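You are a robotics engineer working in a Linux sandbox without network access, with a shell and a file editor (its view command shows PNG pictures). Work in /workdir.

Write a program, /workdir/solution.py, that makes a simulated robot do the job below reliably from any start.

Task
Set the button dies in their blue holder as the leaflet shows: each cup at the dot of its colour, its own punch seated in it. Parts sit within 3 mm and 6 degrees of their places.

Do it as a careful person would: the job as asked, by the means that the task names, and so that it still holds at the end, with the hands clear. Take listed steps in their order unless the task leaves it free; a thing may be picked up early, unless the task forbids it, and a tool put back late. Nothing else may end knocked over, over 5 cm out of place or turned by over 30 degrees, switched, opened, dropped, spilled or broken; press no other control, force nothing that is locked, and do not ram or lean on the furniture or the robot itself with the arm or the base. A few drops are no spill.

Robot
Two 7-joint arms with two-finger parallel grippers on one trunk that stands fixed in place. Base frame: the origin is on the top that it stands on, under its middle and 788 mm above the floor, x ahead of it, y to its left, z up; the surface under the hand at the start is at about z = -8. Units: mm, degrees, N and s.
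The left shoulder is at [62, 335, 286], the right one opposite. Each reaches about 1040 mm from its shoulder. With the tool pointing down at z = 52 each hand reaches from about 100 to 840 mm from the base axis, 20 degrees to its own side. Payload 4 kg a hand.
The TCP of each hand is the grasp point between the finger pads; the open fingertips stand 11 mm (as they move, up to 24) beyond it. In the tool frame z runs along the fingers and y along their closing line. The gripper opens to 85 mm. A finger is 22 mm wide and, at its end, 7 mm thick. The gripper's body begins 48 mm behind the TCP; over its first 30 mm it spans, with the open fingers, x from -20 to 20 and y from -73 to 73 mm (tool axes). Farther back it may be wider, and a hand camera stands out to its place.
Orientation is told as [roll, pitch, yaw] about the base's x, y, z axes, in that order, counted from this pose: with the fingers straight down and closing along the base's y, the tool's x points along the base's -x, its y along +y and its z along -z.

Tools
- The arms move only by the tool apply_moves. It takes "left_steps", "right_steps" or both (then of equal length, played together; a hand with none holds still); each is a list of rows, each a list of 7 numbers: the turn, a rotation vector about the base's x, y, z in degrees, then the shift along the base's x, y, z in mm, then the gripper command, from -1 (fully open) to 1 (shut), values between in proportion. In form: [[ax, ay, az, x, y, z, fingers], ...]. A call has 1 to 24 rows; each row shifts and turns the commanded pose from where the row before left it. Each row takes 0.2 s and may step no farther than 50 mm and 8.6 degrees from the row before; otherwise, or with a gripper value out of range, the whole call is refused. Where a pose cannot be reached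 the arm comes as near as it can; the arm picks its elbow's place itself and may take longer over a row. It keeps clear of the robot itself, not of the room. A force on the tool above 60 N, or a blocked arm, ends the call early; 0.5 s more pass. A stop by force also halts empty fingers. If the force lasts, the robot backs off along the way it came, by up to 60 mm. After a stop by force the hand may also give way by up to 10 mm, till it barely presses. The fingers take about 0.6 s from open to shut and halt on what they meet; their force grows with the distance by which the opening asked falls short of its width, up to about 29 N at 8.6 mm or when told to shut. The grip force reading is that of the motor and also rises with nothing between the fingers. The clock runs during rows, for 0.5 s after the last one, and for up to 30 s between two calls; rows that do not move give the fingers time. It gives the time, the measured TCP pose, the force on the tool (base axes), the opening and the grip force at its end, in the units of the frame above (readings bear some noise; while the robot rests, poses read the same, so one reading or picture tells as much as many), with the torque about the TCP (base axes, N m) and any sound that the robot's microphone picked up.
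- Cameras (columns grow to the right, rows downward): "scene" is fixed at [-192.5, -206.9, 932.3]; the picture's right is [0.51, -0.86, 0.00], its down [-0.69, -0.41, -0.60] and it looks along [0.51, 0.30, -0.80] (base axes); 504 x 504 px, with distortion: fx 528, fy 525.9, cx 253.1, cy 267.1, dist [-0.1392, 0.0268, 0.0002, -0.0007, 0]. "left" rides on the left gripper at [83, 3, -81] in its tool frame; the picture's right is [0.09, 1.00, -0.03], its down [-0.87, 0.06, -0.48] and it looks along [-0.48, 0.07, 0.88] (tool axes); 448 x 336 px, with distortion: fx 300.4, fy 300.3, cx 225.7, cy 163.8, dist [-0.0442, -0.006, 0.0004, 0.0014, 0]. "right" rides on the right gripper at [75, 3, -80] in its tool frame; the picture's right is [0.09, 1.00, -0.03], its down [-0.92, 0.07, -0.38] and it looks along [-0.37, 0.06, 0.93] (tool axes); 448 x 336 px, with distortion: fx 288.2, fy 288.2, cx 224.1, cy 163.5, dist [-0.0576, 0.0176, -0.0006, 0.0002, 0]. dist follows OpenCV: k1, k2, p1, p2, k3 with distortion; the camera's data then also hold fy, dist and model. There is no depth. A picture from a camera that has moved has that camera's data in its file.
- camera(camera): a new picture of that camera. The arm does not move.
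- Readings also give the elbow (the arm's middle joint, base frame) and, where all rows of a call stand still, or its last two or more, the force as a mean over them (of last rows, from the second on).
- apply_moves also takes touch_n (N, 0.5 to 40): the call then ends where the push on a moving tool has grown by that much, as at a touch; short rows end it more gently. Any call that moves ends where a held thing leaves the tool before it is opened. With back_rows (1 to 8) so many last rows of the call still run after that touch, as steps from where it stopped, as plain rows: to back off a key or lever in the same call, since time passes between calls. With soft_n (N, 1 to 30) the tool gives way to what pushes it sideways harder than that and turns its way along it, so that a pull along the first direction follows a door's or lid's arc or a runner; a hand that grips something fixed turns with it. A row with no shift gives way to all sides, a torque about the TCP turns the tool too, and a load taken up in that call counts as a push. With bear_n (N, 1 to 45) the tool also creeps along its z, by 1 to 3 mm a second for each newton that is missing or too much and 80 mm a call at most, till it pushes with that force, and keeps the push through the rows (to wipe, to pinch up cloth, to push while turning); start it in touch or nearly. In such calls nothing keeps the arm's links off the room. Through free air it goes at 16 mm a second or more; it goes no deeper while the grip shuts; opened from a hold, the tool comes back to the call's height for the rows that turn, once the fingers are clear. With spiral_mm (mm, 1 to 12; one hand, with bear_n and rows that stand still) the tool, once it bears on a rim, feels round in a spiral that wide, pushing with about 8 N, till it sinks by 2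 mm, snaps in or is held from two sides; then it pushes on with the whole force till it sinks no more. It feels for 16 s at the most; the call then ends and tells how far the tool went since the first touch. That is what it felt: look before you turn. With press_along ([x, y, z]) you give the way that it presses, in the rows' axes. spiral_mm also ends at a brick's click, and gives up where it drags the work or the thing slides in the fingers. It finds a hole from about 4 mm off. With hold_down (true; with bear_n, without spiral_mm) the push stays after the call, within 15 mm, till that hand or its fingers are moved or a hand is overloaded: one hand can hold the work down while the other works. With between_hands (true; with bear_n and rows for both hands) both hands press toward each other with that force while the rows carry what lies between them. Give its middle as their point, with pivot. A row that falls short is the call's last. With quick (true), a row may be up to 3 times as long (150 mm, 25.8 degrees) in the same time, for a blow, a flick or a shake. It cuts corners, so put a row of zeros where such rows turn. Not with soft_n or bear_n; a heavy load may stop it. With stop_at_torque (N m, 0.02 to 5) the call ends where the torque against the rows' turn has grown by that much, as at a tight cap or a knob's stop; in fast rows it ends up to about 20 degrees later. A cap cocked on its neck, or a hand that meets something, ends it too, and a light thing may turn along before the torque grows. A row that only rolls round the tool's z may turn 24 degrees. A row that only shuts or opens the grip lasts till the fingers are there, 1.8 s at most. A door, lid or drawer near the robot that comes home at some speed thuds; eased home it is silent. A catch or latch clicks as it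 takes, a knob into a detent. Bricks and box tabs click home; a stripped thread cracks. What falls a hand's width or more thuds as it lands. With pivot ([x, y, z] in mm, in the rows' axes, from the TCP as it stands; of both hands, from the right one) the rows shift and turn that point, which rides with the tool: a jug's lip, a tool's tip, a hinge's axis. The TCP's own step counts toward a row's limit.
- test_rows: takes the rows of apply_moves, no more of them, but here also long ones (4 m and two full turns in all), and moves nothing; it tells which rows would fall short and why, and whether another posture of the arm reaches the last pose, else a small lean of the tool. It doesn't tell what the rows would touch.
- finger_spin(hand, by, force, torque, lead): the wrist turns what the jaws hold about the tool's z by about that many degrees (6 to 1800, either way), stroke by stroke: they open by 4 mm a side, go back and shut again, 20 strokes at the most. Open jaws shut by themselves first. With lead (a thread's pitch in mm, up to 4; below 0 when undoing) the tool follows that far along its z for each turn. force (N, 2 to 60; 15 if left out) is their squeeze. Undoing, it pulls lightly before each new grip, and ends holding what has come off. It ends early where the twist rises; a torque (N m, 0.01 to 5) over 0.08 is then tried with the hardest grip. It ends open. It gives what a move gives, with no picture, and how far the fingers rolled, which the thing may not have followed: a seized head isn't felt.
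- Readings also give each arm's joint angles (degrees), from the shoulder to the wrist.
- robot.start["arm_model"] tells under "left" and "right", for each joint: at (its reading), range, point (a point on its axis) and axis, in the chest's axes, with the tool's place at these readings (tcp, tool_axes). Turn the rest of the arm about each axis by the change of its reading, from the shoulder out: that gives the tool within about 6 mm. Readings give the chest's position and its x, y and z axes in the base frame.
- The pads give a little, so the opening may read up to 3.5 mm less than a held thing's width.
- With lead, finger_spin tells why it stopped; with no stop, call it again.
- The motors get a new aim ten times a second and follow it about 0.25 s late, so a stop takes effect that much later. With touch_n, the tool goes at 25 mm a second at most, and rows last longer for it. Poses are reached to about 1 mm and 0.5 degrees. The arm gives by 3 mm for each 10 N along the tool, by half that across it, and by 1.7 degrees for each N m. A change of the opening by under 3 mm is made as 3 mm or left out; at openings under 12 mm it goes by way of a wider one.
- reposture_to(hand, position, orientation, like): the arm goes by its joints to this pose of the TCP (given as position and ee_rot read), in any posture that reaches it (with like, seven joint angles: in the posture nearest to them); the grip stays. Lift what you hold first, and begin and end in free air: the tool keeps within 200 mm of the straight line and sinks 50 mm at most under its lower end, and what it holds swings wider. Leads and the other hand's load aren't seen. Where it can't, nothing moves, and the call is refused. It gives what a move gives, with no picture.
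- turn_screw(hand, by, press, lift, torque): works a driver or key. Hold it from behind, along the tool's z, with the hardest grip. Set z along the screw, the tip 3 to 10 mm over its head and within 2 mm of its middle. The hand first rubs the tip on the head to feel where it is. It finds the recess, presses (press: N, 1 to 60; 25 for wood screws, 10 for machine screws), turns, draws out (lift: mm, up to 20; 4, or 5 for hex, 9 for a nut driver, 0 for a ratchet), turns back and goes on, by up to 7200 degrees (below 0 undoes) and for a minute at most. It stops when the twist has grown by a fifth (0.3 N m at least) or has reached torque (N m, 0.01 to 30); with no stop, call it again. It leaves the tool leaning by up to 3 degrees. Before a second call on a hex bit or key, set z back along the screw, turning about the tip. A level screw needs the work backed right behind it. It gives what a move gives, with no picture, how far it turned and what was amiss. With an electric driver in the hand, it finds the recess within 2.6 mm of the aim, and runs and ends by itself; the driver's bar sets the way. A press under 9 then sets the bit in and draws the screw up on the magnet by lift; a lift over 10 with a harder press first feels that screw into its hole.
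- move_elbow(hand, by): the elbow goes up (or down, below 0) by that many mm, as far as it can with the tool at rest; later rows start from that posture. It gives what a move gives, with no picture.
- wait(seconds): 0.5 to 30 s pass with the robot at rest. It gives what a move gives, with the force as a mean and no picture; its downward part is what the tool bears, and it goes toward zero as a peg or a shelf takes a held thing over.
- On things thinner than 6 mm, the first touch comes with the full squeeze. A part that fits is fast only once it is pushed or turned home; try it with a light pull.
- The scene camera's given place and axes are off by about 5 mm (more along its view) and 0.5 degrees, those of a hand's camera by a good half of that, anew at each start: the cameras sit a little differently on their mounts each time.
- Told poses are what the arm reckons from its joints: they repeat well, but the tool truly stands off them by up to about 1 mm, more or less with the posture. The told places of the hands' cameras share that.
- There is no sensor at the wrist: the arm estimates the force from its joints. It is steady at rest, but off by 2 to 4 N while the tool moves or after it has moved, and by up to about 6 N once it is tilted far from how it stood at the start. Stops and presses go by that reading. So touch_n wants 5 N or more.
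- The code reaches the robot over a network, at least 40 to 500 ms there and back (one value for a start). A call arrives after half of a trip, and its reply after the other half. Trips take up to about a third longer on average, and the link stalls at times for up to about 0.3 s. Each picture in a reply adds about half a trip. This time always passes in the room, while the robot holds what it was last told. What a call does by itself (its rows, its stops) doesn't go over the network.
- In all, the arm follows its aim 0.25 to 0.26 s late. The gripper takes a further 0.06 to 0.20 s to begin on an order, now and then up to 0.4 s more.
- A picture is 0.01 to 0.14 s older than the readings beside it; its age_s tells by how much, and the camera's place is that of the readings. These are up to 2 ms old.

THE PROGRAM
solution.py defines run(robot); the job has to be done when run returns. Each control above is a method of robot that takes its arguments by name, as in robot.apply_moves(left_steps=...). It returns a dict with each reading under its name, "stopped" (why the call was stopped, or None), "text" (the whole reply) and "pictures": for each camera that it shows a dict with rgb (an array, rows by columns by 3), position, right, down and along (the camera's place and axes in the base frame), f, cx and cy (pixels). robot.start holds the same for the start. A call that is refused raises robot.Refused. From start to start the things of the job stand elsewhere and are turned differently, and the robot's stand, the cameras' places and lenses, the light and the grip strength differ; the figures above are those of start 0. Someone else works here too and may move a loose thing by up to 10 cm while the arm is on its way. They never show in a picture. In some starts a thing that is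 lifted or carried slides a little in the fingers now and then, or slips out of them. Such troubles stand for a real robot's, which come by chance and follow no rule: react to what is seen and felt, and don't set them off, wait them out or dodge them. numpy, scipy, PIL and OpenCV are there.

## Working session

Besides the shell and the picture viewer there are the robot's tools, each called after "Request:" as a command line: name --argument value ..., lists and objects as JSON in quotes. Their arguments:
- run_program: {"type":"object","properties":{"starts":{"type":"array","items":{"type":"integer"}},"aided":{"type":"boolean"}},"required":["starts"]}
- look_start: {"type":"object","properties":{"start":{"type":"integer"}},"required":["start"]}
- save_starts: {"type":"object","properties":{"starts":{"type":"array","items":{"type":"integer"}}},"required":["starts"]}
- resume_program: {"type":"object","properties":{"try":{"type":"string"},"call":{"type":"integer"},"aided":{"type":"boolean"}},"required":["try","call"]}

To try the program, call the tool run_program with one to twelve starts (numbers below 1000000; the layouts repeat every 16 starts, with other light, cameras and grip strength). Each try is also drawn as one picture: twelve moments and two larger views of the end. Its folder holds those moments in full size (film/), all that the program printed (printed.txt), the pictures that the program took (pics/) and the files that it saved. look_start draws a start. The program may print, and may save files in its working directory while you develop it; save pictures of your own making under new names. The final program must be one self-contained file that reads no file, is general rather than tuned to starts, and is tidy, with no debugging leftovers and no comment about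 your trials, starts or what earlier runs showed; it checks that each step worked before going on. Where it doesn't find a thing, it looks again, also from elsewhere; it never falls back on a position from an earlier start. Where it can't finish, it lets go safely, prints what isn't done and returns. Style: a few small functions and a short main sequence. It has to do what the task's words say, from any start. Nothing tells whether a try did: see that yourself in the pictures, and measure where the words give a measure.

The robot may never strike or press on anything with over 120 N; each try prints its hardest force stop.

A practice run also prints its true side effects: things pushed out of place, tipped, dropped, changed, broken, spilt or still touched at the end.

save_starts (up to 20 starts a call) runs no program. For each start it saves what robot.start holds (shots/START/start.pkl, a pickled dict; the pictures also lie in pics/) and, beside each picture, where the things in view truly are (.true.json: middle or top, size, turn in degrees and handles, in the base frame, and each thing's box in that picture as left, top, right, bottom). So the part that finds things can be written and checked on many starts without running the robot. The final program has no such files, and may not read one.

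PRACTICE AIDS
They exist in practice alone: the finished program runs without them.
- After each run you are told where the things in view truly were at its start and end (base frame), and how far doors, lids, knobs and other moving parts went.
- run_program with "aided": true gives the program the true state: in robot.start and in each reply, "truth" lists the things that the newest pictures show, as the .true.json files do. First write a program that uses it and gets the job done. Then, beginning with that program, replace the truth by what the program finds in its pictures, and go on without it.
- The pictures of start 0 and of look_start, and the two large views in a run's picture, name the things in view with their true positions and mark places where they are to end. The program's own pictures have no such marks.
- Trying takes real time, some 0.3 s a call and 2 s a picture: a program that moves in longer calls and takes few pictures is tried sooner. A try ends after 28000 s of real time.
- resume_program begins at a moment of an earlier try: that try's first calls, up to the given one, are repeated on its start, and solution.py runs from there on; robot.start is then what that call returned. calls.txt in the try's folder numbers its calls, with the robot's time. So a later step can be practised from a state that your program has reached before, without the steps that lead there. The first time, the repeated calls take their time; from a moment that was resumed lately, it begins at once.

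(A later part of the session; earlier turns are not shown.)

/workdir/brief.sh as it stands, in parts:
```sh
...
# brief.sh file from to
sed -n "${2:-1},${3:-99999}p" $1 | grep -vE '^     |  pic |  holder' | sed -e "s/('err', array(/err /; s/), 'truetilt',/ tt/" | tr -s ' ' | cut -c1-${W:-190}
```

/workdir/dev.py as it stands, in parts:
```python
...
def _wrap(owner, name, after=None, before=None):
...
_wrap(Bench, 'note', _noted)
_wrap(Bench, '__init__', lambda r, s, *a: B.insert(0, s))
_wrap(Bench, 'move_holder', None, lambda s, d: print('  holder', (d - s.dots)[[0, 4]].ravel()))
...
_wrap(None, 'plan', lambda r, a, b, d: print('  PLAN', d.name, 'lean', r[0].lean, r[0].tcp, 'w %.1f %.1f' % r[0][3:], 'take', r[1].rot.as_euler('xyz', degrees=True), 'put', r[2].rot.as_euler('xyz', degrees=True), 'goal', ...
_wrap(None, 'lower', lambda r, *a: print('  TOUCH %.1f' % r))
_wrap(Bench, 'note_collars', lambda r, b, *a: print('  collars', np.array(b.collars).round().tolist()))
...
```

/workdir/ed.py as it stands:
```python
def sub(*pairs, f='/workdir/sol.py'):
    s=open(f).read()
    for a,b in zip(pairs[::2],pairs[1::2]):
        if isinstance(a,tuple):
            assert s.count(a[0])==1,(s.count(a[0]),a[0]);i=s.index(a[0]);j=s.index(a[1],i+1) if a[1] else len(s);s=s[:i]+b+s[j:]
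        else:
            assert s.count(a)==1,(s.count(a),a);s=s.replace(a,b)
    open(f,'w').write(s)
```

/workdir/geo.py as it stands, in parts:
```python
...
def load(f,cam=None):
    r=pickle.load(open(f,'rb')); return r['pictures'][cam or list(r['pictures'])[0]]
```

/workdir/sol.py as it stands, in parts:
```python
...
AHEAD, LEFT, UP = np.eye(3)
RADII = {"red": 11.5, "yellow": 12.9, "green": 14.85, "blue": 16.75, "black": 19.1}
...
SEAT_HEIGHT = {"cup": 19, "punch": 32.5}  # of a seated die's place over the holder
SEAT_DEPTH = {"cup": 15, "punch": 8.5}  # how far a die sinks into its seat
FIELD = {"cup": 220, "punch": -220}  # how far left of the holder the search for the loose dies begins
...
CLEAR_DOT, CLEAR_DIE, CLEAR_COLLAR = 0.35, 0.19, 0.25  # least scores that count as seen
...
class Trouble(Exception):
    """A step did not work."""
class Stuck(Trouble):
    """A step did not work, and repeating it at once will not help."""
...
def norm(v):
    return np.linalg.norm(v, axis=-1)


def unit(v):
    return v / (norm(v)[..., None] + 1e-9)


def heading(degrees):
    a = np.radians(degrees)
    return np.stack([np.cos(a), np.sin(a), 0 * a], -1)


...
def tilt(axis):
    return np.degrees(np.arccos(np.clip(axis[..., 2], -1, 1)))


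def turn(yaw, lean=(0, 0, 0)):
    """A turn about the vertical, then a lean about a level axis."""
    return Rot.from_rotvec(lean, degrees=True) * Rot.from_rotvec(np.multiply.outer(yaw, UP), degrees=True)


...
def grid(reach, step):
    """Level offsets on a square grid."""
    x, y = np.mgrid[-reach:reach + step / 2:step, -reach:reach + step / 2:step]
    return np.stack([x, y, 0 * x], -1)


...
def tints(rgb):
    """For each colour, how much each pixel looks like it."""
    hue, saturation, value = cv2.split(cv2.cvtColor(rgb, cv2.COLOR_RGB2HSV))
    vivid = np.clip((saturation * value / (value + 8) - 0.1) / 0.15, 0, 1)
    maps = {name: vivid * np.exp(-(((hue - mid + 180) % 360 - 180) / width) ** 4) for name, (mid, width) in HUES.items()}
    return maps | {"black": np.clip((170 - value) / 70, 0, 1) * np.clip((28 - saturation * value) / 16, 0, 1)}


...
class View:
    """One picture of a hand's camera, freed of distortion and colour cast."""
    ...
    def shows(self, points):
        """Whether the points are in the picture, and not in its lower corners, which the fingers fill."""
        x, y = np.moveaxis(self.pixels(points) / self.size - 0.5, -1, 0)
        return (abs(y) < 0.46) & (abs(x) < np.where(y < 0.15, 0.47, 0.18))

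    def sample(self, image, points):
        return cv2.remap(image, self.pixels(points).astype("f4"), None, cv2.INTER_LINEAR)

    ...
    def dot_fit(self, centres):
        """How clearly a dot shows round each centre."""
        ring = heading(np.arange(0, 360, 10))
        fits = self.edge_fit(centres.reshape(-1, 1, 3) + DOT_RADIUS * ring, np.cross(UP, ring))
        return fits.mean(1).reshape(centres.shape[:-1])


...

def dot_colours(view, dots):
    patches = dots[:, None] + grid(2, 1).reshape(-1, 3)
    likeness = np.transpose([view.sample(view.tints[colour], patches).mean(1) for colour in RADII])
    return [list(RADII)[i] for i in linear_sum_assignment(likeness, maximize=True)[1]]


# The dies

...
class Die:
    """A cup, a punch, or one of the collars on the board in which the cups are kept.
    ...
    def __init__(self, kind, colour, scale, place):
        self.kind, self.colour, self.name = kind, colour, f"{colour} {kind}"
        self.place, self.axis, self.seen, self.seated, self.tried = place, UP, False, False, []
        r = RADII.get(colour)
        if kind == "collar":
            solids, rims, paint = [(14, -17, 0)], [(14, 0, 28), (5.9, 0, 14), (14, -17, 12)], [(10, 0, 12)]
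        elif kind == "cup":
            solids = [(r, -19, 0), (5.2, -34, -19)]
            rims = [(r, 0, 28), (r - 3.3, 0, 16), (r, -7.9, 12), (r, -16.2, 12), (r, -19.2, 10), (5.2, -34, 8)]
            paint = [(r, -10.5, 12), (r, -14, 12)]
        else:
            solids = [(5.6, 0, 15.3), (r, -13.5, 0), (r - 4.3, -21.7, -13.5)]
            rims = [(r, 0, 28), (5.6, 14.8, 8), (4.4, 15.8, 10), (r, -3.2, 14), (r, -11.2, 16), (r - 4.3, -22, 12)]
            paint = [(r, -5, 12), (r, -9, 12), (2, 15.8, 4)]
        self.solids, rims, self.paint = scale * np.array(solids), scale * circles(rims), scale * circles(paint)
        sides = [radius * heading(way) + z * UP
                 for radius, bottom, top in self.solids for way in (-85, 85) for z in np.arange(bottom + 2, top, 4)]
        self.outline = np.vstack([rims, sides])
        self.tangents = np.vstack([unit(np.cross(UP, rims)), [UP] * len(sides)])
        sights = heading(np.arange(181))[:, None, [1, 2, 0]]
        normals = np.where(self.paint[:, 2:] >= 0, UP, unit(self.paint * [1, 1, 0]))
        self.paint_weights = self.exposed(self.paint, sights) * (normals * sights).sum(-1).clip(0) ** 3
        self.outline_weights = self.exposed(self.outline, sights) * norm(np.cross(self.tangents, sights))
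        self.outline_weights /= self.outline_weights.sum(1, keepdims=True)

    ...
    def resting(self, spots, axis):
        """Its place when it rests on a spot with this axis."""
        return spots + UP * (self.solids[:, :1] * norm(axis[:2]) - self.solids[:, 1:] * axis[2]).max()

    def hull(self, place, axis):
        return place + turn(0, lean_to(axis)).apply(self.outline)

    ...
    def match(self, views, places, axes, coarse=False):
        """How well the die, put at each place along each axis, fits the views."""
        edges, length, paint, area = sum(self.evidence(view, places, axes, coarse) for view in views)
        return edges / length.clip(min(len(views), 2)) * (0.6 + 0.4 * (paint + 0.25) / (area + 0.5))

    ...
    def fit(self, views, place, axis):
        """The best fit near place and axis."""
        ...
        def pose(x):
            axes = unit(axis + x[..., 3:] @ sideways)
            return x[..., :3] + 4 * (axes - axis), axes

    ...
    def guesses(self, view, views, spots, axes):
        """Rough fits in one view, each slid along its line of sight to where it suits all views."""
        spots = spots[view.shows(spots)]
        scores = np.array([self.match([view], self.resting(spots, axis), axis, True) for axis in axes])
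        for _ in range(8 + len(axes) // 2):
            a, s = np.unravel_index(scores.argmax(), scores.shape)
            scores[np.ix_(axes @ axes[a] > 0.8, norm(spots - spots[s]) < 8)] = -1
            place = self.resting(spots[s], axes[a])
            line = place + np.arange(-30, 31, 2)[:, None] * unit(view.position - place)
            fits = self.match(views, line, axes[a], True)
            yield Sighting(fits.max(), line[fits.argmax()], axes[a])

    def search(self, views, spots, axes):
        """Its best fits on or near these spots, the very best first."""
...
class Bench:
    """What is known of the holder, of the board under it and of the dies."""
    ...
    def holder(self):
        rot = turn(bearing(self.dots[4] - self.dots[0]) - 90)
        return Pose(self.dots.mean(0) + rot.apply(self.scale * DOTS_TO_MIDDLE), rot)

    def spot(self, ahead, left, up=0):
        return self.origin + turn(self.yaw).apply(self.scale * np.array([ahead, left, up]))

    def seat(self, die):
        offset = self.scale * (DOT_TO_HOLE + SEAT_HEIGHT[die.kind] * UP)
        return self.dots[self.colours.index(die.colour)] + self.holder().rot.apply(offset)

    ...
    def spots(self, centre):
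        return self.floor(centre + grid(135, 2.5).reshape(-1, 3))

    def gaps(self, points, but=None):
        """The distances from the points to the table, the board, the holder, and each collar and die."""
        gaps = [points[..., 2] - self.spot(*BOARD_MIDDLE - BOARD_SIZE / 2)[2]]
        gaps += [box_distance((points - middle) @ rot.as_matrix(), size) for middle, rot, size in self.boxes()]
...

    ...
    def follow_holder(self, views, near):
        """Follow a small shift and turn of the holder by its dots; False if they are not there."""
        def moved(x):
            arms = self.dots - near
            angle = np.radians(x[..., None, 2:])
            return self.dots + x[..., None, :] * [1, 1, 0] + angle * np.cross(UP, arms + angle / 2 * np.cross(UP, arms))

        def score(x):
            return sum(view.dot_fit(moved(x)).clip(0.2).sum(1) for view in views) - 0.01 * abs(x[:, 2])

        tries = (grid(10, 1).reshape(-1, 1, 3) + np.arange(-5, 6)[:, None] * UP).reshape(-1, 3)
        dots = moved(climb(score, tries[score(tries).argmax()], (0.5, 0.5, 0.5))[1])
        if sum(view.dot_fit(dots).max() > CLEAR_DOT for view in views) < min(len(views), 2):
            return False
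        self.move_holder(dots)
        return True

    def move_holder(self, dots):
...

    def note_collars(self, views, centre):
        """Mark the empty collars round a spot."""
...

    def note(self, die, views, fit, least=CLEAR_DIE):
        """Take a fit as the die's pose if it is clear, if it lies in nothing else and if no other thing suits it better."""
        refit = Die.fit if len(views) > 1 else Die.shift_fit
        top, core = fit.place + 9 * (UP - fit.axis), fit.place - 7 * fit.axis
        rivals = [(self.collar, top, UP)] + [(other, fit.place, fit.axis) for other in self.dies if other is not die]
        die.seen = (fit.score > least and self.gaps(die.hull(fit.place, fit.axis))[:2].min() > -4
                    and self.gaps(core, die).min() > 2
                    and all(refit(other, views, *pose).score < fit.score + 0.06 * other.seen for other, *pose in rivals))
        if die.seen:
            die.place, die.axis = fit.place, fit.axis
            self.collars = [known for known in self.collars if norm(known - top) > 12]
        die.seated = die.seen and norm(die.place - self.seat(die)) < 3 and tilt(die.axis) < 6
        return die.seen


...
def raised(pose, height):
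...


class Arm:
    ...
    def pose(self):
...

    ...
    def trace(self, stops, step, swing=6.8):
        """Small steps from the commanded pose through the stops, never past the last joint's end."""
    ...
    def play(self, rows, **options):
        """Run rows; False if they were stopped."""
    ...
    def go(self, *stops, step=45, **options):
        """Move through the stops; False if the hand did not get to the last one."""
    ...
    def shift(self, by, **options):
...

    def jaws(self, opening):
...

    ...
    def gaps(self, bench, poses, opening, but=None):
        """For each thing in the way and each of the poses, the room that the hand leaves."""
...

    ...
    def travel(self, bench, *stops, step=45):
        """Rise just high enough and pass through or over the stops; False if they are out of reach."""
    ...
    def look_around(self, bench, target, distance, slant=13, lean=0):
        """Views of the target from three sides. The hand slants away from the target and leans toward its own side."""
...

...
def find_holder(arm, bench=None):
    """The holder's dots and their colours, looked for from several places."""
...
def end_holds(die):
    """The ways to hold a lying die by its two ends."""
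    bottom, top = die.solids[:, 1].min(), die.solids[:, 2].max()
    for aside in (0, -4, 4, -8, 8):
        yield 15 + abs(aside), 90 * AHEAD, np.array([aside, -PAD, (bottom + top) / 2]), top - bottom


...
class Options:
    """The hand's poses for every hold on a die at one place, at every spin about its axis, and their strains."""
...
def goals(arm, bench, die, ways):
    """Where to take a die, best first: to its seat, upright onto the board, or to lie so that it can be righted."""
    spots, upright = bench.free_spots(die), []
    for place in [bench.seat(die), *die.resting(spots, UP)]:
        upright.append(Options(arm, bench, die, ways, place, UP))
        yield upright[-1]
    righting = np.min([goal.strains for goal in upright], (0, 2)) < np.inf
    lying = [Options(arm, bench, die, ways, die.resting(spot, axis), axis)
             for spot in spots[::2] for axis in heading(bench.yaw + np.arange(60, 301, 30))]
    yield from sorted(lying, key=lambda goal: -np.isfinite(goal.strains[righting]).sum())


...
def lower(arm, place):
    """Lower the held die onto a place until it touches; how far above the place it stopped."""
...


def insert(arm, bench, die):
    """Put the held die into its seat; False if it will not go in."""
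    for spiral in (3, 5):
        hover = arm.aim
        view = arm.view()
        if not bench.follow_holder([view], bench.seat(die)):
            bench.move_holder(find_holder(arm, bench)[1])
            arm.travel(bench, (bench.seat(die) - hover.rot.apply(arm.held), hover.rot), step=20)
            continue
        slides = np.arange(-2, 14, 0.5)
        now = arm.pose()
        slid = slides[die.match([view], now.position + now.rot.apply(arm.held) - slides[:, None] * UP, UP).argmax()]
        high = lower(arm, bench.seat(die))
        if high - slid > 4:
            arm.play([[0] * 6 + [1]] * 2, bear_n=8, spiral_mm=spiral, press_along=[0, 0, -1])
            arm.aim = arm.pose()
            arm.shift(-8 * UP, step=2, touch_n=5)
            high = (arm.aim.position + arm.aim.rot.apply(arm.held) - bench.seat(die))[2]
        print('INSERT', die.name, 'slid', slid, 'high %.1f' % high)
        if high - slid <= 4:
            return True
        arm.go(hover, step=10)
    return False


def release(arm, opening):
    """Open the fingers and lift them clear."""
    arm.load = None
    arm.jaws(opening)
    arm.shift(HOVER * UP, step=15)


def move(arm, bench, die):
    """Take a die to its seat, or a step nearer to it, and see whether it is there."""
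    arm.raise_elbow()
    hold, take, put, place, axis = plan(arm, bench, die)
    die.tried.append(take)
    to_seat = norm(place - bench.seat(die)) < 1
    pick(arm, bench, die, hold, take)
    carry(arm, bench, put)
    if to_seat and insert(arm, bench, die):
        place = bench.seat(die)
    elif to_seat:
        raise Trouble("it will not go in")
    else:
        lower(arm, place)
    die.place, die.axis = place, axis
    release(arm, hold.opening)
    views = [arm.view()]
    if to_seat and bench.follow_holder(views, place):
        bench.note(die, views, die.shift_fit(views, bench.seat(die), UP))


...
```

```bash
cd /workdir && python - <<'EOF'
from ed import sub
sub(("def dot_colours(view, dots):","# The dies"),
'''def dot_tints(view, dots, colours):
    """How much each dot looks like each of the colours."""
    patches = dots[:, None] + grid(2, 1).reshape(-1, 3)
    return np.transpose([view.sample(view.tints[colour], patches).mean(1) for colour in colours])


def dot_colours(view, dots):
    return [list(RADII)[i] for i in linear_sum_assignment(dot_tints(view, dots, RADII), maximize=True)[1]]


''',
'''        if sum(view.dot_fit(dots).max() > CLEAR_DOT for view in views) < min(len(views), 2):
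            return False
''','''        clear = np.array([view.dot_fit(dots) > CLEAR_DOT for view in views])
        likeness = (clear[..., None] * [dot_tints(view, dots, self.colours) for view in views]).sum(0)
        miscount = max((0, -1, 1, -2, 2), key=likeness.trace)
        if miscount or clear.any(1).sum() < min(len(views), 2):
            return False
''',
'''        spots = spots[view.shows(spots)]
''','''        spots = spots[view.shows(spots)]
        if not len(spots):
            return
''',
("    def note(self, die, views, fit, least","        if die.seen:\n            die.place"),
'''    def rivals(self, die, place, axis):
        """What else might look like the die, with its pose, and the lead it needs if it is known to be elsewhere."""
        yield self.collar, place + 9 * (UP - axis), UP, 0
        for other in self.dies:
            if other is not die:
                yield other, place, axis, 0.06 * other.seen
                if other.colour == die.colour and tilt(axis) > 12:
                    yield other, place - 19 * self.scale * axis, -axis, 0

    def note(self, die, views, fit, least=CLEAR_DIE):
        """Take a fit as the die's pose if it is clear, if it lies in nothing else and if no other thing suits it better."""
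        refit = Die.fit if len(views) > 1 else Die.shift_fit
        die.seen = (fit.score > least
                    and self.gaps(die.hull(fit.place, fit.axis))[:2].min() > -4
                    and self.gaps(fit.place - 7 * fit.axis, die).min() > 2
                    and all(refit(other, views, place, axis).score < fit.score + lead
                            for other, place, axis, lead in self.rivals(die, fit.place, fit.axis)))
''',
"if norm(known - top) > 12]","if norm(known - fit.place) > 12]",
'''    lying = [Options(arm, bench, die, ways, die.resting(spot, axis), axis)
''','''    lying = [Options(arm, bench, die, ways, die.resting(spot - np.mean(die.ends) * axis, axis), axis)
''',
'''    bottom, top = die.solids[:, 1].min(), die.solids[:, 2].max()
''','''    bottom, top = die.ends
''',
'''        sides = [radius * heading(way)''','''        self.ends = self.solids[:, 1].min(), self.solids[:, 2].max()
        sides = [radius * heading(way)''',
("def insert(arm","def release"),
'''def align(arm, bench, die):
    """Over its seat, see where the holder is now, and how far the held die has slid down in the fingers."""
    rot, view = arm.aim.rot, arm.view()
    if not bench.follow_holder([view], bench.seat(die)):
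        bench.move_holder(find_holder(arm, bench)[1])
        arm.travel(bench, (bench.seat(die) - rot.apply(arm.held), rot), step=20)
        view = arm.view()
    slides, now = np.arange(-2, 14, 0.5), arm.pose()
    return slides[die.match([view], now.position + now.rot.apply(arm.held) - slides[:, None] * UP, UP).argmax()]


def feel_in(arm, place, spiral):
    """Slide the held die round on the rim it stands on till it sinks; how far above the place it stopped."""
    arm.play([[0] * 6 + [1]] * 2, bear_n=8, spiral_mm=spiral, press_along=[0, 0, -1])
    arm.aim = arm.pose()
    arm.shift(-8 * UP, step=2, touch_n=5)
    return (arm.aim.position + arm.aim.rot.apply(arm.held) - place)[2]


def insert(arm, bench, die):
    """Put the held die into its seat."""
    for spiral in (3, 5):
        limit = align(arm, bench, die) + SEAT_DEPTH[die.kind] / 2
        hover = arm.aim
        if lower(arm, bench.seat(die)) < limit or feel_in(arm, bench.seat(die), spiral) < limit:
            return
        arm.go(hover, step=10)
    raise Trouble("it will not go in")


''',
'''    if to_seat and insert(arm, bench, die):
        place = bench.seat(die)
    elif to_seat:
        raise Trouble("it will not go in")
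''','''    if to_seat:
        insert(arm, bench, die)
        place = bench.seat(die)
''','SEAT_DEPTH = {"cup": 15, "punch": 8.5}','SEAT_DEPTH = {"cup": 15, "punch": 8.2}')
EOF
cat > t41.py <<'EOF'
from data import *
import glob,sys
for f in sorted(glob.glob('runs/017*/log.pkl'))[int(sys.argv[1])::2]:
    L=pickle.load(open(f,'rb'));b=None;res=[]
    for i,e in enumerate(L):
        if e['dots'] is None or not re.search('insert|set_die |check',e['name']) and not e['name'].startswith(' '): continue
        v=View(e['pic'],e['joints'],e['fix'],e['white'])
        dots=L[min(i+1,len(L)-1)]['dots']
        clear=v.dot_fit(dots)>CLEAR_DOT
        lk=clear[:,None]*dot_tints(v,dots,list(RADII)[::-1])
        res.append((round(float(lk.trace()-max(lk.trace(k) for k in (-2,-1,1,2))),2),round(float(lk.trace()),2),int(clear.sum()),i,e['name']))
    print(f[5:17],len(res),sorted(res)[:3])
EOF
(python t41.py 0 > e_a.txt & python t41.py 1 > e_b.txt; wait); cat e_a.txt e_b.txt
```

```text
017_start208 26 [(0.0, 0.0, 0, 42, 'set_die/insert yellow punch'), (0.0, 0.0, 0, 43, 'set_die yellow punch'), (0.0, 0.0, 0, 52, 'set_die/insert green punch')]
017_start210 26 [(0.0, 0.0, 0, 42, 'set_die/insert red punch'), (0.0, 0.0, 0, 43, 'set_die red punch'), (0.0, 0.0, 0, 45, 'set_die/insert green punch')]
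017_start212 26 [(0.0, 0.0, 0, 59, 'set_die/insert blue punch'), (0.0, 0.0, 0, 60, 'set_die blue punch'), (0.0, 0.0, 0, 62, 'set_die/insert yellow punch')]
017_start214 26 [(0.0, 0.0, 0, 45, 'set_die/insert blue punch'), (0.0, 0.0, 0, 48, 'set_die/insert black punch'), (0.0, 0.0, 0, 49, 'set_die black punch')]
017_start220 26 [(0.0, 0.0, 0, 45, 'set_die/insert black punch'), (0.0, 0.0, 0, 51, 'set_die/insert red punch'), (0.0, 0.0, 0, 52, 'set_die red punch')]
017_start222 26 [(0.0, 0.0, 0, 42, 'set_die/insert red punch'), (0.0, 0.0, 0, 43, 'set_die red punch'), (0.0, 0.0, 0, 45, 'set_die/insert green punch')]
017_start209 26 [(0.0, 0.0, 0, 42, 'set_die/insert yellow punch'), (0.0, 0.0, 0, 43, 'set_die yellow punch'), (0.0, 0.0, 0, 45, 'set_die/insert green punch')]
017_start211 26 [(0.0, 0.0, 0, 42, 'set_die/insert yellow punch'), (0.0, 0.0, 0, 43, 'set_die yellow punch'), (0.0, 0.0, 0, 45, 'set_die/insert green punch')]
017_start213 26 [(0.0, 0.0, 0, 42, 'set_die/insert yellow punch'), (0.0, 0.0, 0, 43, 'set_die yellow punch'), (0.0, 0.0, 0, 45, 'set_die/insert blue punch')]
017_start215 26 [(0.0, 0.0, 0, 42, 'set_die/insert red punch'), (0.0, 0.0, 0, 43, 'set_die red punch'), (0.0, 0.0, 0, 45, 'set_die/insert black punch')]
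017_start221 26 [(0.0, 0.0, 0, 42, 'set_die/insert yellow punch'), (0.0, 0.0, 0, 45, 'set_die/insert blue punch'), (0.0, 0.0, 0, 46, 'set_die blue punch')]
017_start223 26 [(0.0, 0.0, 0, 42, 'set_die/insert red punch'), (0.0, 0.0, 0, 43, 'set_die red punch'), (0.0, 0.0, 0, 45, 'set_die/insert blue punch')]
```

```bash
cd /workdir && cat > t41.py <<'EOF'
from data import *
import glob,sys
for f in sorted(glob.glob('runs/017*/log.pkl'))[int(sys.argv[1])::2]:
    L=pickle.load(open(f,'rb'));b=None;res=[]
    for i,e in enumerate(L):
        if e['dots'] is None or not re.search('insert|set_die |check',e['name']) and not e['name'].startswith(' '): continue
        v=View(e['pic'],e['joints'],e['fix'],e['white'])
        b=b or Bench(e['dots'],list(RADII)[::-1])
        ok=b.follow_holder([v],np.r_[e['pos'][:2],b.dots[0,2]]);dots=b.dots
        clear=v.dot_fit(dots)>CLEAR_DOT
        lk=clear[:,None]*dot_tints(v,dots,list(RADII)[::-1])
        bad=0
        for s in (-1,1):
            b.dots=dots+s*(dots[2]-dots[1]);bad+=b.follow_holder([v],np.r_[e['pos'][:2],b.dots[0,2]])
        b.dots=dots
        res.append((round(float(lk.trace()-max(lk.trace(k) for k in (-2,-1,1,2))),2),round(float(lk.trace()),2),int(clear.sum()),ok,bad,i,e['name'][8:]))
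    print(f[5:17],len(res),sum(r[3] for r in res),sum(r[4] for r in res),sorted(res)[:2])
EOF
(python t41.py 0 > e_a.txt & python t41.py 1 > e_b.txt; wait); cat e_a.txt e_b.txt
```

```text
017_start208 26 26 0 [(1.0, 1.0, 1, True, 0, 26, 'insert red cup'), (1.0, 1.0, 1, True, 0, 55, 'insert black punch')]
017_start210 26 26 0 [(0.98, 0.98, 1, True, 0, 26, 'insert red cup'), (1.0, 1.0, 1, True, 0, 51, 'insert black punch')]
017_start212 26 26 0 [(1.0, 1.0, 1, True, 0, 33, 'insert red cup'), (1.0, 1.0, 1, True, 0, 65, 'insert black punch')]
017_start214 26 26 0 [(1.0, 1.0, 1, True, 0, 26, 'insert red cup'), (1.0, 1.0, 1, True, 0, 48, 'insert black punch')]
017_start220 26 26 1 [(0.99, 0.99, 1, True, 0, 14, 'insert red cup'), (1.0, 1.0, 1, True, 0, 45, 'insert black punch')]
017_start222 26 26 1 [(0.99, 0.99, 1, True, 0, 26, 'insert red cup'), (1.96, 1.96, 2, True, 1, 57, 'lder blue punch')]
017_start209 26 26 1 [(0.82, 0.82, 1, True, 1, 57, 'lder blue punch'), (0.99, 0.99, 1, True, 0, 26, 'insert red cup')]
017_start211 26 26 0 [(0.98, 0.98, 1, True, 0, 26, 'insert red cup'), (1.0, 1.0, 1, True, 0, 55, 'insert black punch')]
017_start213 26 26 1 [(0.97, 0.97, 1, True, 0, 26, 'insert red cup'), (1.0, 1.0, 1, True, 0, 48, 'insert black punch')]
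017_start215 26 26 0 [(1.0, 1.0, 1, True, 0, 26, 'insert red cup'), (1.0, 1.0, 1, True, 0, 45, 'insert black punch')]
017_start221 26 26 0 [(0.91, 0.91, 1, True, 0, 26, 'insert red cup'), (1.0, 1.0, 1, True, 0, 48, 'insert black punch')]
017_start223 26 26 0 [(1.0, 1.0, 1, True, 0, 26, 'insert red cup'), (1.0, 1.0, 1, True, 0, 51, 'insert black punch')]
```

```bash
cd /workdir && python - <<'EOF'
from ed import sub
sub(("        clear = np.array([view.dot_fit","            return False\n        self.move_holder"),
'''        clear = [(view.dot_fit(dots) > CLEAR_DOT) & (dot_tints(view, dots, self.colours).diagonal() > 0.4) for view in views]
        if np.any(clear, 1).sum() < min(len(views), 2):
''')
sub("_wrap(None, 'lower',","_wrap(None, 'align', lambda r, *a: print('  SLID %.1f' % r))\n_wrap(None, 'feel_in', lambda r, *a: print('  FELT %.1f' % r))\n_wrap(None, 'lower',",
"lambda r, s, *a: B.insert(0, s))","lambda r, s, *a: B.insert(0 if len(B) < 2 else 1, s))",f='dev.py')
EOF
cat > shove.py <<'EOF'
# ---- development only: displace the holder behind the program's back ----
_set_die = set_die; COUNT = [0]
def set_die(arm, bench, die):
    COUNT[0] += 1
    flip = arm.robot.start['left_position'][0] * 10 % 2 < 1
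    if COUNT[0] in (3, 8):
        a, l, w = {3: (28, -15, 8), 8: (-50, 25, -12)}[COUNT[0]] if flip else {3: (-35, 10, -5), 8: (50, -15, 15)}[COUNT[0]]
        h = bench.holder(); top = np.r_[h.position[:2], bench.dots[0, 2]]; rot = h.rot * turn(90 * arm.own_side)
        arm.asked = 85
        arm.go(raised(arm.aim, top[2] + 100), (top + 100 * UP, rot)); arm.go((top + 6 * UP, rot), step=10); arm.jaws(0)
        arm.go((top + 7 * UP + h.rot.apply([a, l, 0]), turn(w) * rot), step=5); arm.jaws(85); arm.shift(100 * UP, step=10)
        print('SHOVED', a, l, w)
    _set_die(arm, bench, die)
EOF
cat sol.py dev.py shove.py > solution.py; python t33.py 0 2
```

```text
0 blue punch holder [287.  20.] at [  20. -271.   -6.] tilt 90 az -80: [0/0 lay49] [35/55 seat] 30s
1 blue cup holder [276. 106.] at [-72. -12.  -6.] tilt 90 az 29: [35/55 seat] 2s
```

Request:
run_program --starts '[218,219]' --aided true

```text
start 218: the program ran to its end; ended at 2225 s after 612 calls; force stops 0; side effects: none; picture: runs/019_start218/film.png
truly, at the start (base frame, mm): red cup die middle [433.0, 227.0, 32.0], turned 47.0 degrees; red punch die middle [239.0, -173.0, 33.0], turned 104.0 degrees; yellow cup die middle [287.0, 198.0, 33.0], turned -100.0 degrees; yellow punch die middle [354.0, -184.0, 33.0], turned -38.0 degrees; green cup die middle [351.0, 221.0, 33.0], turned 3.0 degrees; green punch die middle [280.0, -227.0, 33.0], turned -24.0 degrees; blue cup die middle [299.0, 264.0, 33.0], turned -64.0 degrees; blue punch die middle [340.0, -237.0, 33.0], turned -168.0 degrees; black cup die middle [400.0, 175.0, 33.0], turned -100.0 degrees; black punch die middle [198.0, -233.0, 33.0], turned -6.0 degrees; button dish middle [400.0, 630.0, 4.0],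 turned 170.0 degrees; coat button middle [413.0, 612.0, -2.0], turned -112.0 degrees; coat button middle [418.0, 642.0, -2.0], turned -113.0 degrees; coat button middle [382.0, 617.0, -2.0], turned -88.0 degrees; coat button middle [388.0, 647.0, -2.0], turned -97.0 degrees; die set leaflet middle [534.0, 80.0, 124.0], turned -100.0 degrees
truly, at the end (base frame, mm): red cup die middle [332.0, 99.0, 39.0], turned 17.0 degrees; red punch die middle [332.0, 99.0, 66.0], turned 104.0 degrees; yellow cup die middle [333.0, 51.0, 39.0], turned -90.0 degrees; yellow punch die middle [333.0, 51.0, 66.0], turned -38.0 degrees; green cup die middle [332.0, 2.0, 39.0], turned 28.0 degrees; green punch die middle [333.0, 2.0, 66.0], turned -24.0 degrees; blue cup die middle [333.0, -49.0, 39.0], turned -105.0 degrees; blue punch die middle [333.0, -49.0, 66.0], turned -168.0 degrees; black cup die middle [333.0, -102.0, 39.0], turned 167.0 degrees; black punch die middle [333.0, -102.0, 66.0], turned -36.0 degrees; presser foot lever middle [316.0, -607.0, 177.0], turned to 48.0 degrees (shut 0.0, open 50.0); sewing machine needle bar middle [296.0, -654.0, 151.0], slid to 0.0 (shut 0.0, open 24.0); sewing machine middle [303.0, -774.0, 151.0], turned -100.0 degrees; thread spool middle [333.0, -510.0, 17.0], turned -104.0 degrees; bobbin winder start key middle [430.0, -455.0, 34.0], slid to -0.0 (shut 0.0, open 2.0); bobbin winder spindle middle [465.0, -492.0, 35.0], turned to -0.0 degrees (shut 0.0, open 360.0)
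truly, parts that move: iron heat dial turns from 0 (shut) to 270 (open) degrees: 0 at the start, 0 to 0 on the way, 0 at the end; bobbin winder start key slides from 0 (shut) to 2 (open) mm: -0 at the start, -0 to -0 on the way, -0 at the end; bobbin winder spindle turns from 0 (shut) to 360 (open) degrees: -0 at the start, -0 to -0 on the way, -0 at the end; presser foot lever turns from 0 (shut) to 50 (open) degrees: 48 at the start, 48 to 48 on the way, 48 at the end; sewing machine needle bar slides from 0 (shut) to 24 (open) mm: 0 at the start, 0 to 0 on the way, 0 at the end
SHOVED -35 10 -5
blue cup: it is not where it was
blue cup: it is not to be seen
black cup: it is not to be seen
blue cup: it is not where it was
black cup: it is not where it was
SHOVED 50 -15 15
All cups and punches are seated.
 cpu 989

start 219: the program ran to its end; ended at 1058 s after 433 calls; force stops 0; side effects: none; picture: runs/019_start219/film.png
truly, at the start (base frame, mm): red cup die middle [324.0, 291.0, 43.0], turned 117.0 degrees; red punch die middle [197.0, -127.0, 42.0], turned -16.0 degrees; yellow cup die middle [202.0, 229.0, 43.0], turned -19.0 degrees; yellow punch die middle [304.0, -174.0, 42.0], turned 120.0 degrees; green cup die middle [222.0, 273.0, 41.0], turned -44.0 degrees; blue cup die middle [264.0, 260.0, 43.0], turned 160.0 degrees; blue punch die middle [247.0, -186.0, 42.0], turned -123.0 degrees; black cup die middle [320.0, 218.0, 43.0], turned -160.0 degrees; black punch die middle [155.0, -232.0, 42.0], turned -86.0 degrees; die set leaflet middle [463.0, 134.0, 132.0], turned -93.0 degrees; sewing box right lid middle [543.0, 735.0, 104.0], turned to -0.0 degrees (shut 0.0, open 115.0); die holder middle [256.0, 35.0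, 35.0], turned -93.0 degrees; green work board middle [251.0, 36.0, 20.0], turned -93.0 degrees; iron heat dial middle [410.0, 437.0, 78.0], turned to 0.0 degrees (shut 0.0, open 270.0); starch bottle middle [538.0, -141.0, 111.0], turned -135.0 degrees; sewing box left lid middle [550.0, 865.0, 104.0], turned to -0.0 degrees (shut 0.0, open 115.0)
truly, at the end (base frame, mm): red cup die middle [247.0, 143.0, 48.0], turned 165.0 degrees; red punch die middle [247.0, 142.0, 76.0], turned -45.0 degrees; yellow cup die middle [242.0, 95.0, 48.0], turned -23.0 degrees; yellow punch die middle [242.0, 95.0, 76.0], turned 143.0 degrees; green cup die middle [235.0, 45.0, 48.0], turned 72.0 degrees; green punch die middle [235.0, 45.0, 76.0], turned -180.0 degrees; blue cup die middle [227.0, -7.0, 48.0], turned 152.0 degrees; blue punch die middle [227.0, -7.0, 76.0], turned -135.0 degrees; black cup die middle [220.0, -62.0, 48.0], turned -172.0 degrees; black punch die middle [220.0, -62.0, 76.0], turned -98.0 degrees; presser foot lever middle [320.0, -573.0, 185.0], turned to 48.0 degrees (shut 0.0, open 50.0); sewing machine needle bar middle [306.0, -622.0, 159.0], slid to 0.0 (shut 0.0, open 24.0); iron heat dial middle [410.0, 437.0, 78.0], turned to 0.0 degrees (shut 0.0, open 270.0); sewing machine middle [326.0, -740.0, 159.0], turned -93.0 degrees; thread spool middle [269.0, -455.0, 25.0], turned -84.0 degrees; bobbin winder spindle middle [456.0, -442.0, 43.0], turned to -0.0 degrees (shut 0.0, open 360.0)
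truly, parts that move: sewing box right lid turns from 0 (shut) to 115 (open) degrees: -0 at the start, -0 to -0 on the way, -0 at the end; iron heat dial turns from 0 (shut) to 270 (open) degrees: 0 at the start, 0 to 0 on the way, 0 at the end; sewing box left lid turns from 0 (shut) to 115 (open) degrees: -0 at the start, -0 to -0 on the way, -0 at the end; bobbin winder start key slides from 0 (shut) to 2 (open) mm: -0 at the start, -0 to -0 on the way, -0 at the end; starch bottle trigger turns from 0 (shut) to 20 (open) degrees: -0 at the start, -0 to -0 on the way, -0 at the end; bobbin winder spindle turns from 0 (shut) to 360 (open) degrees: -0 at the start, -0 to -0 on the way, -0 at the end; presser foot lever turns from 0 (shut) to 50 (open) degrees: 48 at the start, 48 to 48 on the way, 48 at the end; sewing machine needle bar slides from 0 (shut) to 24 (open) mm: 0 at the start, 0 to 0 on the way, 0 at the end
SHOVED 28 -15 8
red punch: the fingers did not get it
SHOVED -50 25 -12
black punch: it slipped out of the fingers
black punch: it is not where it was
yellow punch: it is not where it was
yellow punch: it slipped out of the fingers
yellow punch: it slipped out of the fingers
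All cups and punches are seated.
 cpu 359
```

```bash
cd /workdir && b() { grep -vE '^     |  pic ' $1 | sed -e "s/('err', array(/err /; s/), 'truetilt',/ tt/; s/offseat \[[^]]*\]//; s/lean \[[^]]*\] //" | tr -s ' ' | grep -v collars | awk '!/ 3 NO 0.[12]/'; }; b runs/019_start218/out.txt | sed -n '/SHOVED/,/not to be seen/p' | cut -c1-130 | head -42; echo; b runs/019_start219/out.txt | sed -n '/SHOVED -50/,$p' | cut -c1-130 | grep -v PLAN | head -60
```

```text
SHOVED -35 10 -5
== blue cup cpu 38
 PLAN blue cup [0. 0. 7.7] w 33.1 51.1 take [ 0. 0. -84.6] put [ 0. 0. -99.6] goal [316.1 -39.7 56.9] [0. 0. 1.] SEAT
 NOTE blue cup 1 ok 0.35 rival 0.20 green cup [299.2 265.7 51.1] tilt 0 az 0 err [0.2, 0.7, 1.3] tt 0)
 holder [-6.1 1.2 0. -6.1 1.2 0. ]
 SLID 1.0
 TOUCH 15.1
 FELT -0.0
 holder [-4.6 1. 0. 11.1 -2.4 0. ]
 NOTE blue cup 1 NO 0.01 rival 0.00 [307.7 -38.3 56.9] tilt 0 az 0 err [-18.3, 10.7, 11.1] tt 52)
 holder [-0.5 -0.5 0. 0.6 -0.7 0. ]
 NOTE blue cup 3 ok 0.27 rival 0.32 green cup [295.3 21.1 52.1] tilt 14 az -99 err [-30.1, 74.1, 6.8] tt 52)
 holder [0.1 0.3 0. 0.1 0.3 0. ]
 NOTE blue cup 3 ok 0.25 rival 0.30 green cup [295.6 22.5 48.3] tilt 29 az -170 err [-22.5, 72.9, 4.6] tt 52)
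 NOTE blue cup 3 ok 0.21 rival 0.16 red cup [295.7 22.6 47.6] tilt 33 az 179 err [-21.1, 71.5, 4.6] tt 52)
 PLAN blue cup [-9.1 0. 14.9] w 33.1 51.1 take [ 0. -1.7 179. ] put [ 0. -35. -99.6] goal [308.5 -40.9 56.9] [0. 0. 1.] SEAT
 NOTE blue cup 1 NO 0.18 rival 0.00 [295.4 20.5 47.6] tilt 33 az 179 err [-21.4, 69.3, 4.6] tt 52)
blue cup: it is not where it was
 holder [-0.4 0.2 0. -0.4 0.2 0. ]
 NOTE blue cup 3 ok 0.24 rival 0.29 green cup [294.1 22.2 51.9] tilt 16 az -147 err [-28.2, 73.6, 6.7] tt 52)
 holder [ 0.2 -0.3 0. 0.2 -0.3 0. ]
 NOTE blue cup 3 NO 0.30 rival 0.16 black cup [339.6 -50.9 39.2] tilt 53 az -8 err [0.4, 0. , 0. ] tt 52)
 NOTE blue cup 3 ok 0.22 rival 0.18 blue punch [294.7 21.8 47.1] tilt 36 az 58 err [-36.5, 62.6, 4.4] tt 52)
 holder [-1.7 0.7 0. -1.7 0.7 0. ]
 NOTE blue cup 3 ok 0.20 rival 0.19 green cup [304.9 69.1 48.2] tilt 28 az -161 err [-13.7, 120.7, 4.4] tt 52)
 HOLDER NOT FOLLOWED
 NOTE blue cup 3 ok 0.17 rival 0.00 [297.6 142.5 25.6] tilt 127 az 77 err [-31.4, 178.4, 6.6] tt 52)
 HOLDER NOT FOLLOWED
 holder [ 1.1 -2.9 0. 1.1 -2.9 0. ]
 NOTE blue cup 3 NO 0.33 rival 0.26 blue punch [ 337.5 -236.7 17.6] tilt 174 az 169 err [ 13.2, -188. , 5.2] tt 52)
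 HOLDER NOT FOLLOWED
 NOTE blue cup 3 ok 0.19 rival 0.15 black cup [ 232.4 -105. 30.9] tilt 99 az -105 err [-89.3, -40. , 4.6] tt 52)
 HOLDER NOT FOLLOWED
 NOTE blue cup 3 NO 0.37 rival 0.30 blue punch [ 343.3 -238.2 17.6] tilt 173 az -9 err [ 15.3, -188.9, 5.3] tt 52)
 NOTE blue cup 3 NO 0.37 rival 0.30 blue punch [ 343.1 -238.3 17.6] tilt 174 az -10 err [ 15.3, -188.9, 5.2] tt 52)
 NOTE blue cup 3 NO 0.37 rival 0.30 blue punch [ 343.1 -238.3 17.5] tilt 174 az -10 err [ 15.3, -188.9, 5.2] tt 52)
 HOLDER NOT FOLLOWED
 ELBOW [ 54.5 59.3 -35.2 35.1 29.7 78.8 2.7] [374. 324.4 208.5]
 HOLDER NOT FOLLOWED
blue cup: it is not to be seen
SHOVED 50 -15 15
== red punch cpu 962

SHOVED -50 25 -12
== black punch cpu 117
 NOTE black punch 1 ok 0.48 rival 0.29 black cup [ 154.9 -231.6 47. ] tilt 0 az 0 err [-0.1, 0.4, 1.7] tt 0)
 HOLDER NOT FOLLOWED
 holder [-70.1 24.8 -0.3 -27.5 23.4 -0.3]
black punch: it slipped out of the fingers
 holder [ 0. -0.2 0. 0.3 -0.3 0. ]
 NOTE black punch 3 ok 0.20 rival 0.15 black cup [219.5 -61. 65.6] tilt 173 az 128 err [-86.2, 87.7, 26.9] tt 90)
 NOTE black punch 3 ok 0.20 rival 0.17 blue punch [219.7 -61.3 66.3] tilt 177 az -92 err [-86.3, 87.9, 27.7] tt 90)
 NOTE black punch 1 NO 0.13 rival 0.00 [218.7 -62.8 66.3] tilt 177 az -92 err [-87.3, 86.4, 27.7] tt 90)
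black punch: it is not where it was
 holder [0.4 0.2 0. 0.1 0.2 0. ]
 NOTE black punch 3 ok 0.33 rival 0.19 black cup [ 306.5 -151.8 42.9] tilt 92 az -73 err [-0.5, 0.4, 1. ] tt 90)
 NOTE black punch 3 ok 0.34 rival 0.17 blue punch [ 306.7 -152.3 42.9] tilt 91 az -73 err [-0.3, -0.1, 0.9] tt 90)
 NOTE black punch 1 ok 0.38 rival 0.15 blue punch [ 306.5 -152.4 42.9] tilt 91 az -73 err [-0.5, -0.2, 0.9] tt 90)
 TOUCH -0.6
 holder [0. 0.2 0. 0. 0.2 0. ]
 NOTE black punch 3 ok 0.33 rival 0.17 blue punch [ 182.3 -120.2 42.9] tilt 91 az 56 err [-0.6, 0. , 0.9] tt 90)
 NOTE black punch 3 ok 0.33 rival 0.17 black cup [ 182.5 -120.6 43.2] tilt 91 az 56 err [-0.4, -0.3, 1.3] tt 90)
 NOTE black punch 1 ok 0.36 rival 0.15 blue punch [ 182.8 -120.2 43.2] tilt 91 az 56 err [-0.1, 0. , 1.3] tt 90)
 holder [-0.2 0.3 0. 0.5 0.3 0. ]
 SLID 0.0
 TOUCH 1.2
 holder [ 0.2 -0. 0. -0.5 0.1 0. ]
 NOTE black punch 1 ok seated 0.31 rival 0.18 black cup [219.6 -62. 80.4] tilt 0 az 0 err [-0.4, 0. , 1. ] tt 0)
== yellow punch cpu 242
 NOTE yellow punch 1 NO 0.08 rival 0.00 [ 301. -177.2 47.4] tilt 0 az 0 err [0. , 3.8, 2. ] tt 0)
yellow punch: it is not where it was
 HOLDER NOT FOLLOWED
 NOTE yellow punch 3 ok 0.44 rival 0.25 yellow cup [ 300.2 -181. 46.7] tilt 0 az 0 err [-0.8, 0. , 1.4] tt 0)
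 NOTE yellow punch 3 ok 0.43 rival 0.25 yellow cup [ 300.3 -180.9 46.9] tilt 0 az 0 err [-0.7, 0.1, 1.5] tt 0)
 NOTE yellow punch 1 ok 0.40 rival 0.20 green cup [ 300.3 -181. 46.9] tilt 0 az 0 err [-0.7, -0. , 1.5] tt 0)
yellow punch: it slipped out of the fingers
 holder [ 0.2 -0.1 0. -0.1 -0.1 0. ]
 NOTE yellow punch 3 ok 0.45 rival 0.26 yellow cup [ 254.4 -155.6 46.9] tilt 0 az 0 err [-0.6, 0.4, 1.5] tt 0)
 NOTE yellow punch 3 ok 0.42 rival 0.23 yellow cup [ 254.4 -155.3 46.5] tilt 0 az 0 err [-0.6, 0.7, 1.1] tt 0)
 NOTE yellow punch 1 ok 0.40 rival 0.22 yellow cup [ 254.6 -155.6 46.5] tilt 0 az 0 err [-0.4, 0.4, 1.1] tt 0)
yellow punch: it slipped out of the fingers
 holder [ 0. -0.4 0. 0. -0.4 0. ]
 NOTE yellow punch 3 ok 0.41 rival 0.25 yellow cup [ 205.5 -125.9 47.2] tilt 0 az 0 err [-0.5, 0.1, 1.8] tt 0)
 NOTE yellow punch 3 ok 0.45 rival 0.25 yellow cup [ 205.9 -125.9 46.6] tilt 0 az 0 err [-0.1, 0.1, 1.2] tt 0)
 NOTE yellow punch 1 ok 0.42 rival 0.25 yellow cup [ 206. -125.7 46.6] tilt 0 az 0 err [0. , 0.3, 1.2] tt 0)
 holder [-0.4 -0. 0. 0.1 -0.1 0. ]
 SLID 2.5
 TOUCH 2.2
 holder [-0.2 -0.1 0. -0.2 -0.1 0. ]
 NOTE yellow punch 1 ok seated 0.44 rival 0.26 yellow cup [241.2 94.6 80.4] tilt 0 az 0 err [-0.8, -0.4, 1. ] tt 0)
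== green punch cpu 349
 NOTE green punch 1 ok 0.43 rival 0.28 green cup [ 299.4 -236.4 47.3] tilt 0 az 0 err [-0.6, -0.4, 1.9] tt 0)
 holder [0.6 0.2 0. 0.6 0.2 0. ]
 SLID 1.0
 TOUCH 0.7
 holder [-0.4 0.1 0. -0.4 0.1 0. ]
 NOTE green punch 1 ok seated 0.43 rival 0.25 green cup [234.9 45.2 80.4] tilt 0 az 0 err [-0.1, 0.2, 1. ] tt 0)
 holder [-0.1 -0.1 0. -0.1 -0.1 0. ]
 NOTE black punch 3 ok seated 0.39 rival 0.22 black cup [219.3 -61.6 80.1] tilt 0 az 0 err [-0.7, 0.4, 0.7] tt 0)
 NOTE blue punch 3 ok seated 0.37 rival 0.25 blue cup [226.6 -6.9 80.2] tilt 0 az 0 err [-0.4, 0.1, 0.9] tt 0)
 NOTE green punch 3 ok seated 0.40 rival 0.22 green cup [235.1 45.4 80.4] tilt 0 az 0 err [0.1, 0.4, 1. ] tt 0)
 NOTE yellow punch 3 ok seated 0.42 rival 0.23 yellow cup [241.3 94.9 80.1] tilt 0 az 0 err [-0.7, -0.1, 0.7] tt 0)
 NOTE red punch 3 ok seated 0.40 rival 0.16 red cup [246.9 142.6 80.1] tilt 0 az 0 err [-0.1, 0.6, 0.7] tt 0)
```

```bash
cd /workdir && python - <<'EOF'
from ed import sub
sub(("def dot_colours(view, dots):","# The dies"),
'''def dot_colours(view, dots):
    return [list(RADII)[i] for i in linear_sum_assignment(dot_tints(view, dots, RADII), maximize=True)[1]]


def shows_dots(view, dots, colours):
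    """Whether any of the dots is plainly there: round, of its own colour, and on a label rather than the blue holder."""
    labels = dots - 12 * unit(dots[4] - dots[0])
    return np.any((view.dot_fit(dots) > CLEAR_DOT) & (dot_tints(view, dots, colours).diagonal() > 0.4)
                  & (dot_tints(view, labels, ["blue"])[:, 0] < 0.5))


''',
("        clear = [(view.dot_fit","            return False\n        self.move_holder"),
'''        if sum(shows_dots(view, dots, self.colours) for view in views) < min(len(views), 2):
''',
'''        """What else might look like the die, with its pose, and the lead it needs if it is known to be elsewhere."""
''','''        """What else might look like the die, each with its pose and the lead it needs where the die is expected."""
        expected = norm(place - die.place) < 5
''',
"0.06 * other.seen","0.06 * (expected and other.seen)",
"CLEAR_DOT, CLEAR_DIE, CLEAR_COLLAR = 0.35, 0.19, 0.25  # least scores that count as seen",
"CLEAR_DOT, CLEAR_COLLAR = 0.35, 0.25  # least scores that count as seen\nFAINT_DIE, CLEAR_DIE, SURE_DIE = 0.155, 0.19, 0.215",
("def find_die(arm","# Handling"),
'''def find_near(arm, bench, die, centre):
    """Look for a die round a spot, standing or fallen. Close views have to confirm it."""
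    leans = ((0, 360), (30, 40), (58, 20), (90, 18), (127, 24), (180, 360))
    axes = np.array([turn(0, lean * heading(way)).apply(UP) for lean, step in leans for way in range(0, 360, step)])
    views, refuted = arm.look_around(bench, centre, 240), []
    bench.follow_holder(views, centre)
    bench.note_collars(views, centre)
    for fit in die.search(views, bench.spots(centre), axes):
        if all(norm(fit.place - place) > 20 for place in refuted) and bench.note(die, views, fit, FAINT_DIE):
            close = arm.look_around(bench, fit.place, 170)
            if bench.note(die, close, die.fit(close, fit.place, fit.axis), SURE_DIE):
                return True
            refuted.append(fit.place)
    return False


def find_die(arm, bench, die):
    """Find a die: where it was last, else all over the bench."""
    last = np.r_[die.place[:2], bench.origin[2]]
    elsewhere = [bench.spot(*at) for at in (*product((0, -130), (-220, 0, 220)), (130, -220), (0, -400), (0, 380))]
    for centre in sorted([last, *elsewhere], key=lambda spot: norm(spot - last)):
        if find_near(arm, bench, die, centre):
            return
    raise Stuck("it is not to be seen")


''')
EOF
(python t41.py 0 > e_a.txt & python t41.py 1 > e_b.txt; wait); cut -c1-22 e_a.txt e_b.txt | tr '\n' ' '
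cat > t42.py <<'EOF'
from data import *
L=pickle.load(open('runs/019_start218/log.pkl','rb'))
e=next(e for e in L if 'align' in e['name'] and 'blue cup' in e['name'])
v=View(e['pic'],e['joints'],e['fix'],e['white']);b=Bench(e['dots'],list(RADII)[::-1])
print(b.follow_holder([v],b.seat(b.dies[1])))
EOF
python t42.py; for s in 208 211 220; do grep 'NOTE green cup 3' runs/017_start$s/out.txt | cut -c1-70; done
```

```text
017_start208 26 26 0 [ 017_start210 26 26 0 [ 017_start212 26 26 0 [ 017_start214 26 26 0 [ 017_start220 26 26 1 [ 017_start222 26 26 1 [ 017_start209 26 26 1 [ 017_start211 26 26 0 [ 017_start213 26 26 1 [ 017_start215 26 26 0 [ 017_start221 26 26 0 [ 017_start223 26 26 0 [ False
  NOTE green cup 3 ok  0.34 rival 0.21 green punch [357.9 201.3  51.8]
  NOTE green cup 3 ok seated 0.25 rival 0.26 blue cup [322.   -9.1  56
  NOTE green cup 3 ok  0.30 rival 0.18 green punch [196.7 340.9  52. ]
  NOTE green cup 3 ok seated 0.27 rival 0.25 blue cup [289.2  91.   57
  NOTE green cup 3 ok  0.36 rival 0.21 green punch [199.3 315.4  51.6]
  NOTE green cup 3 ok seated 0.27 rival 0.26 blue cup [269.4  68.   57
```

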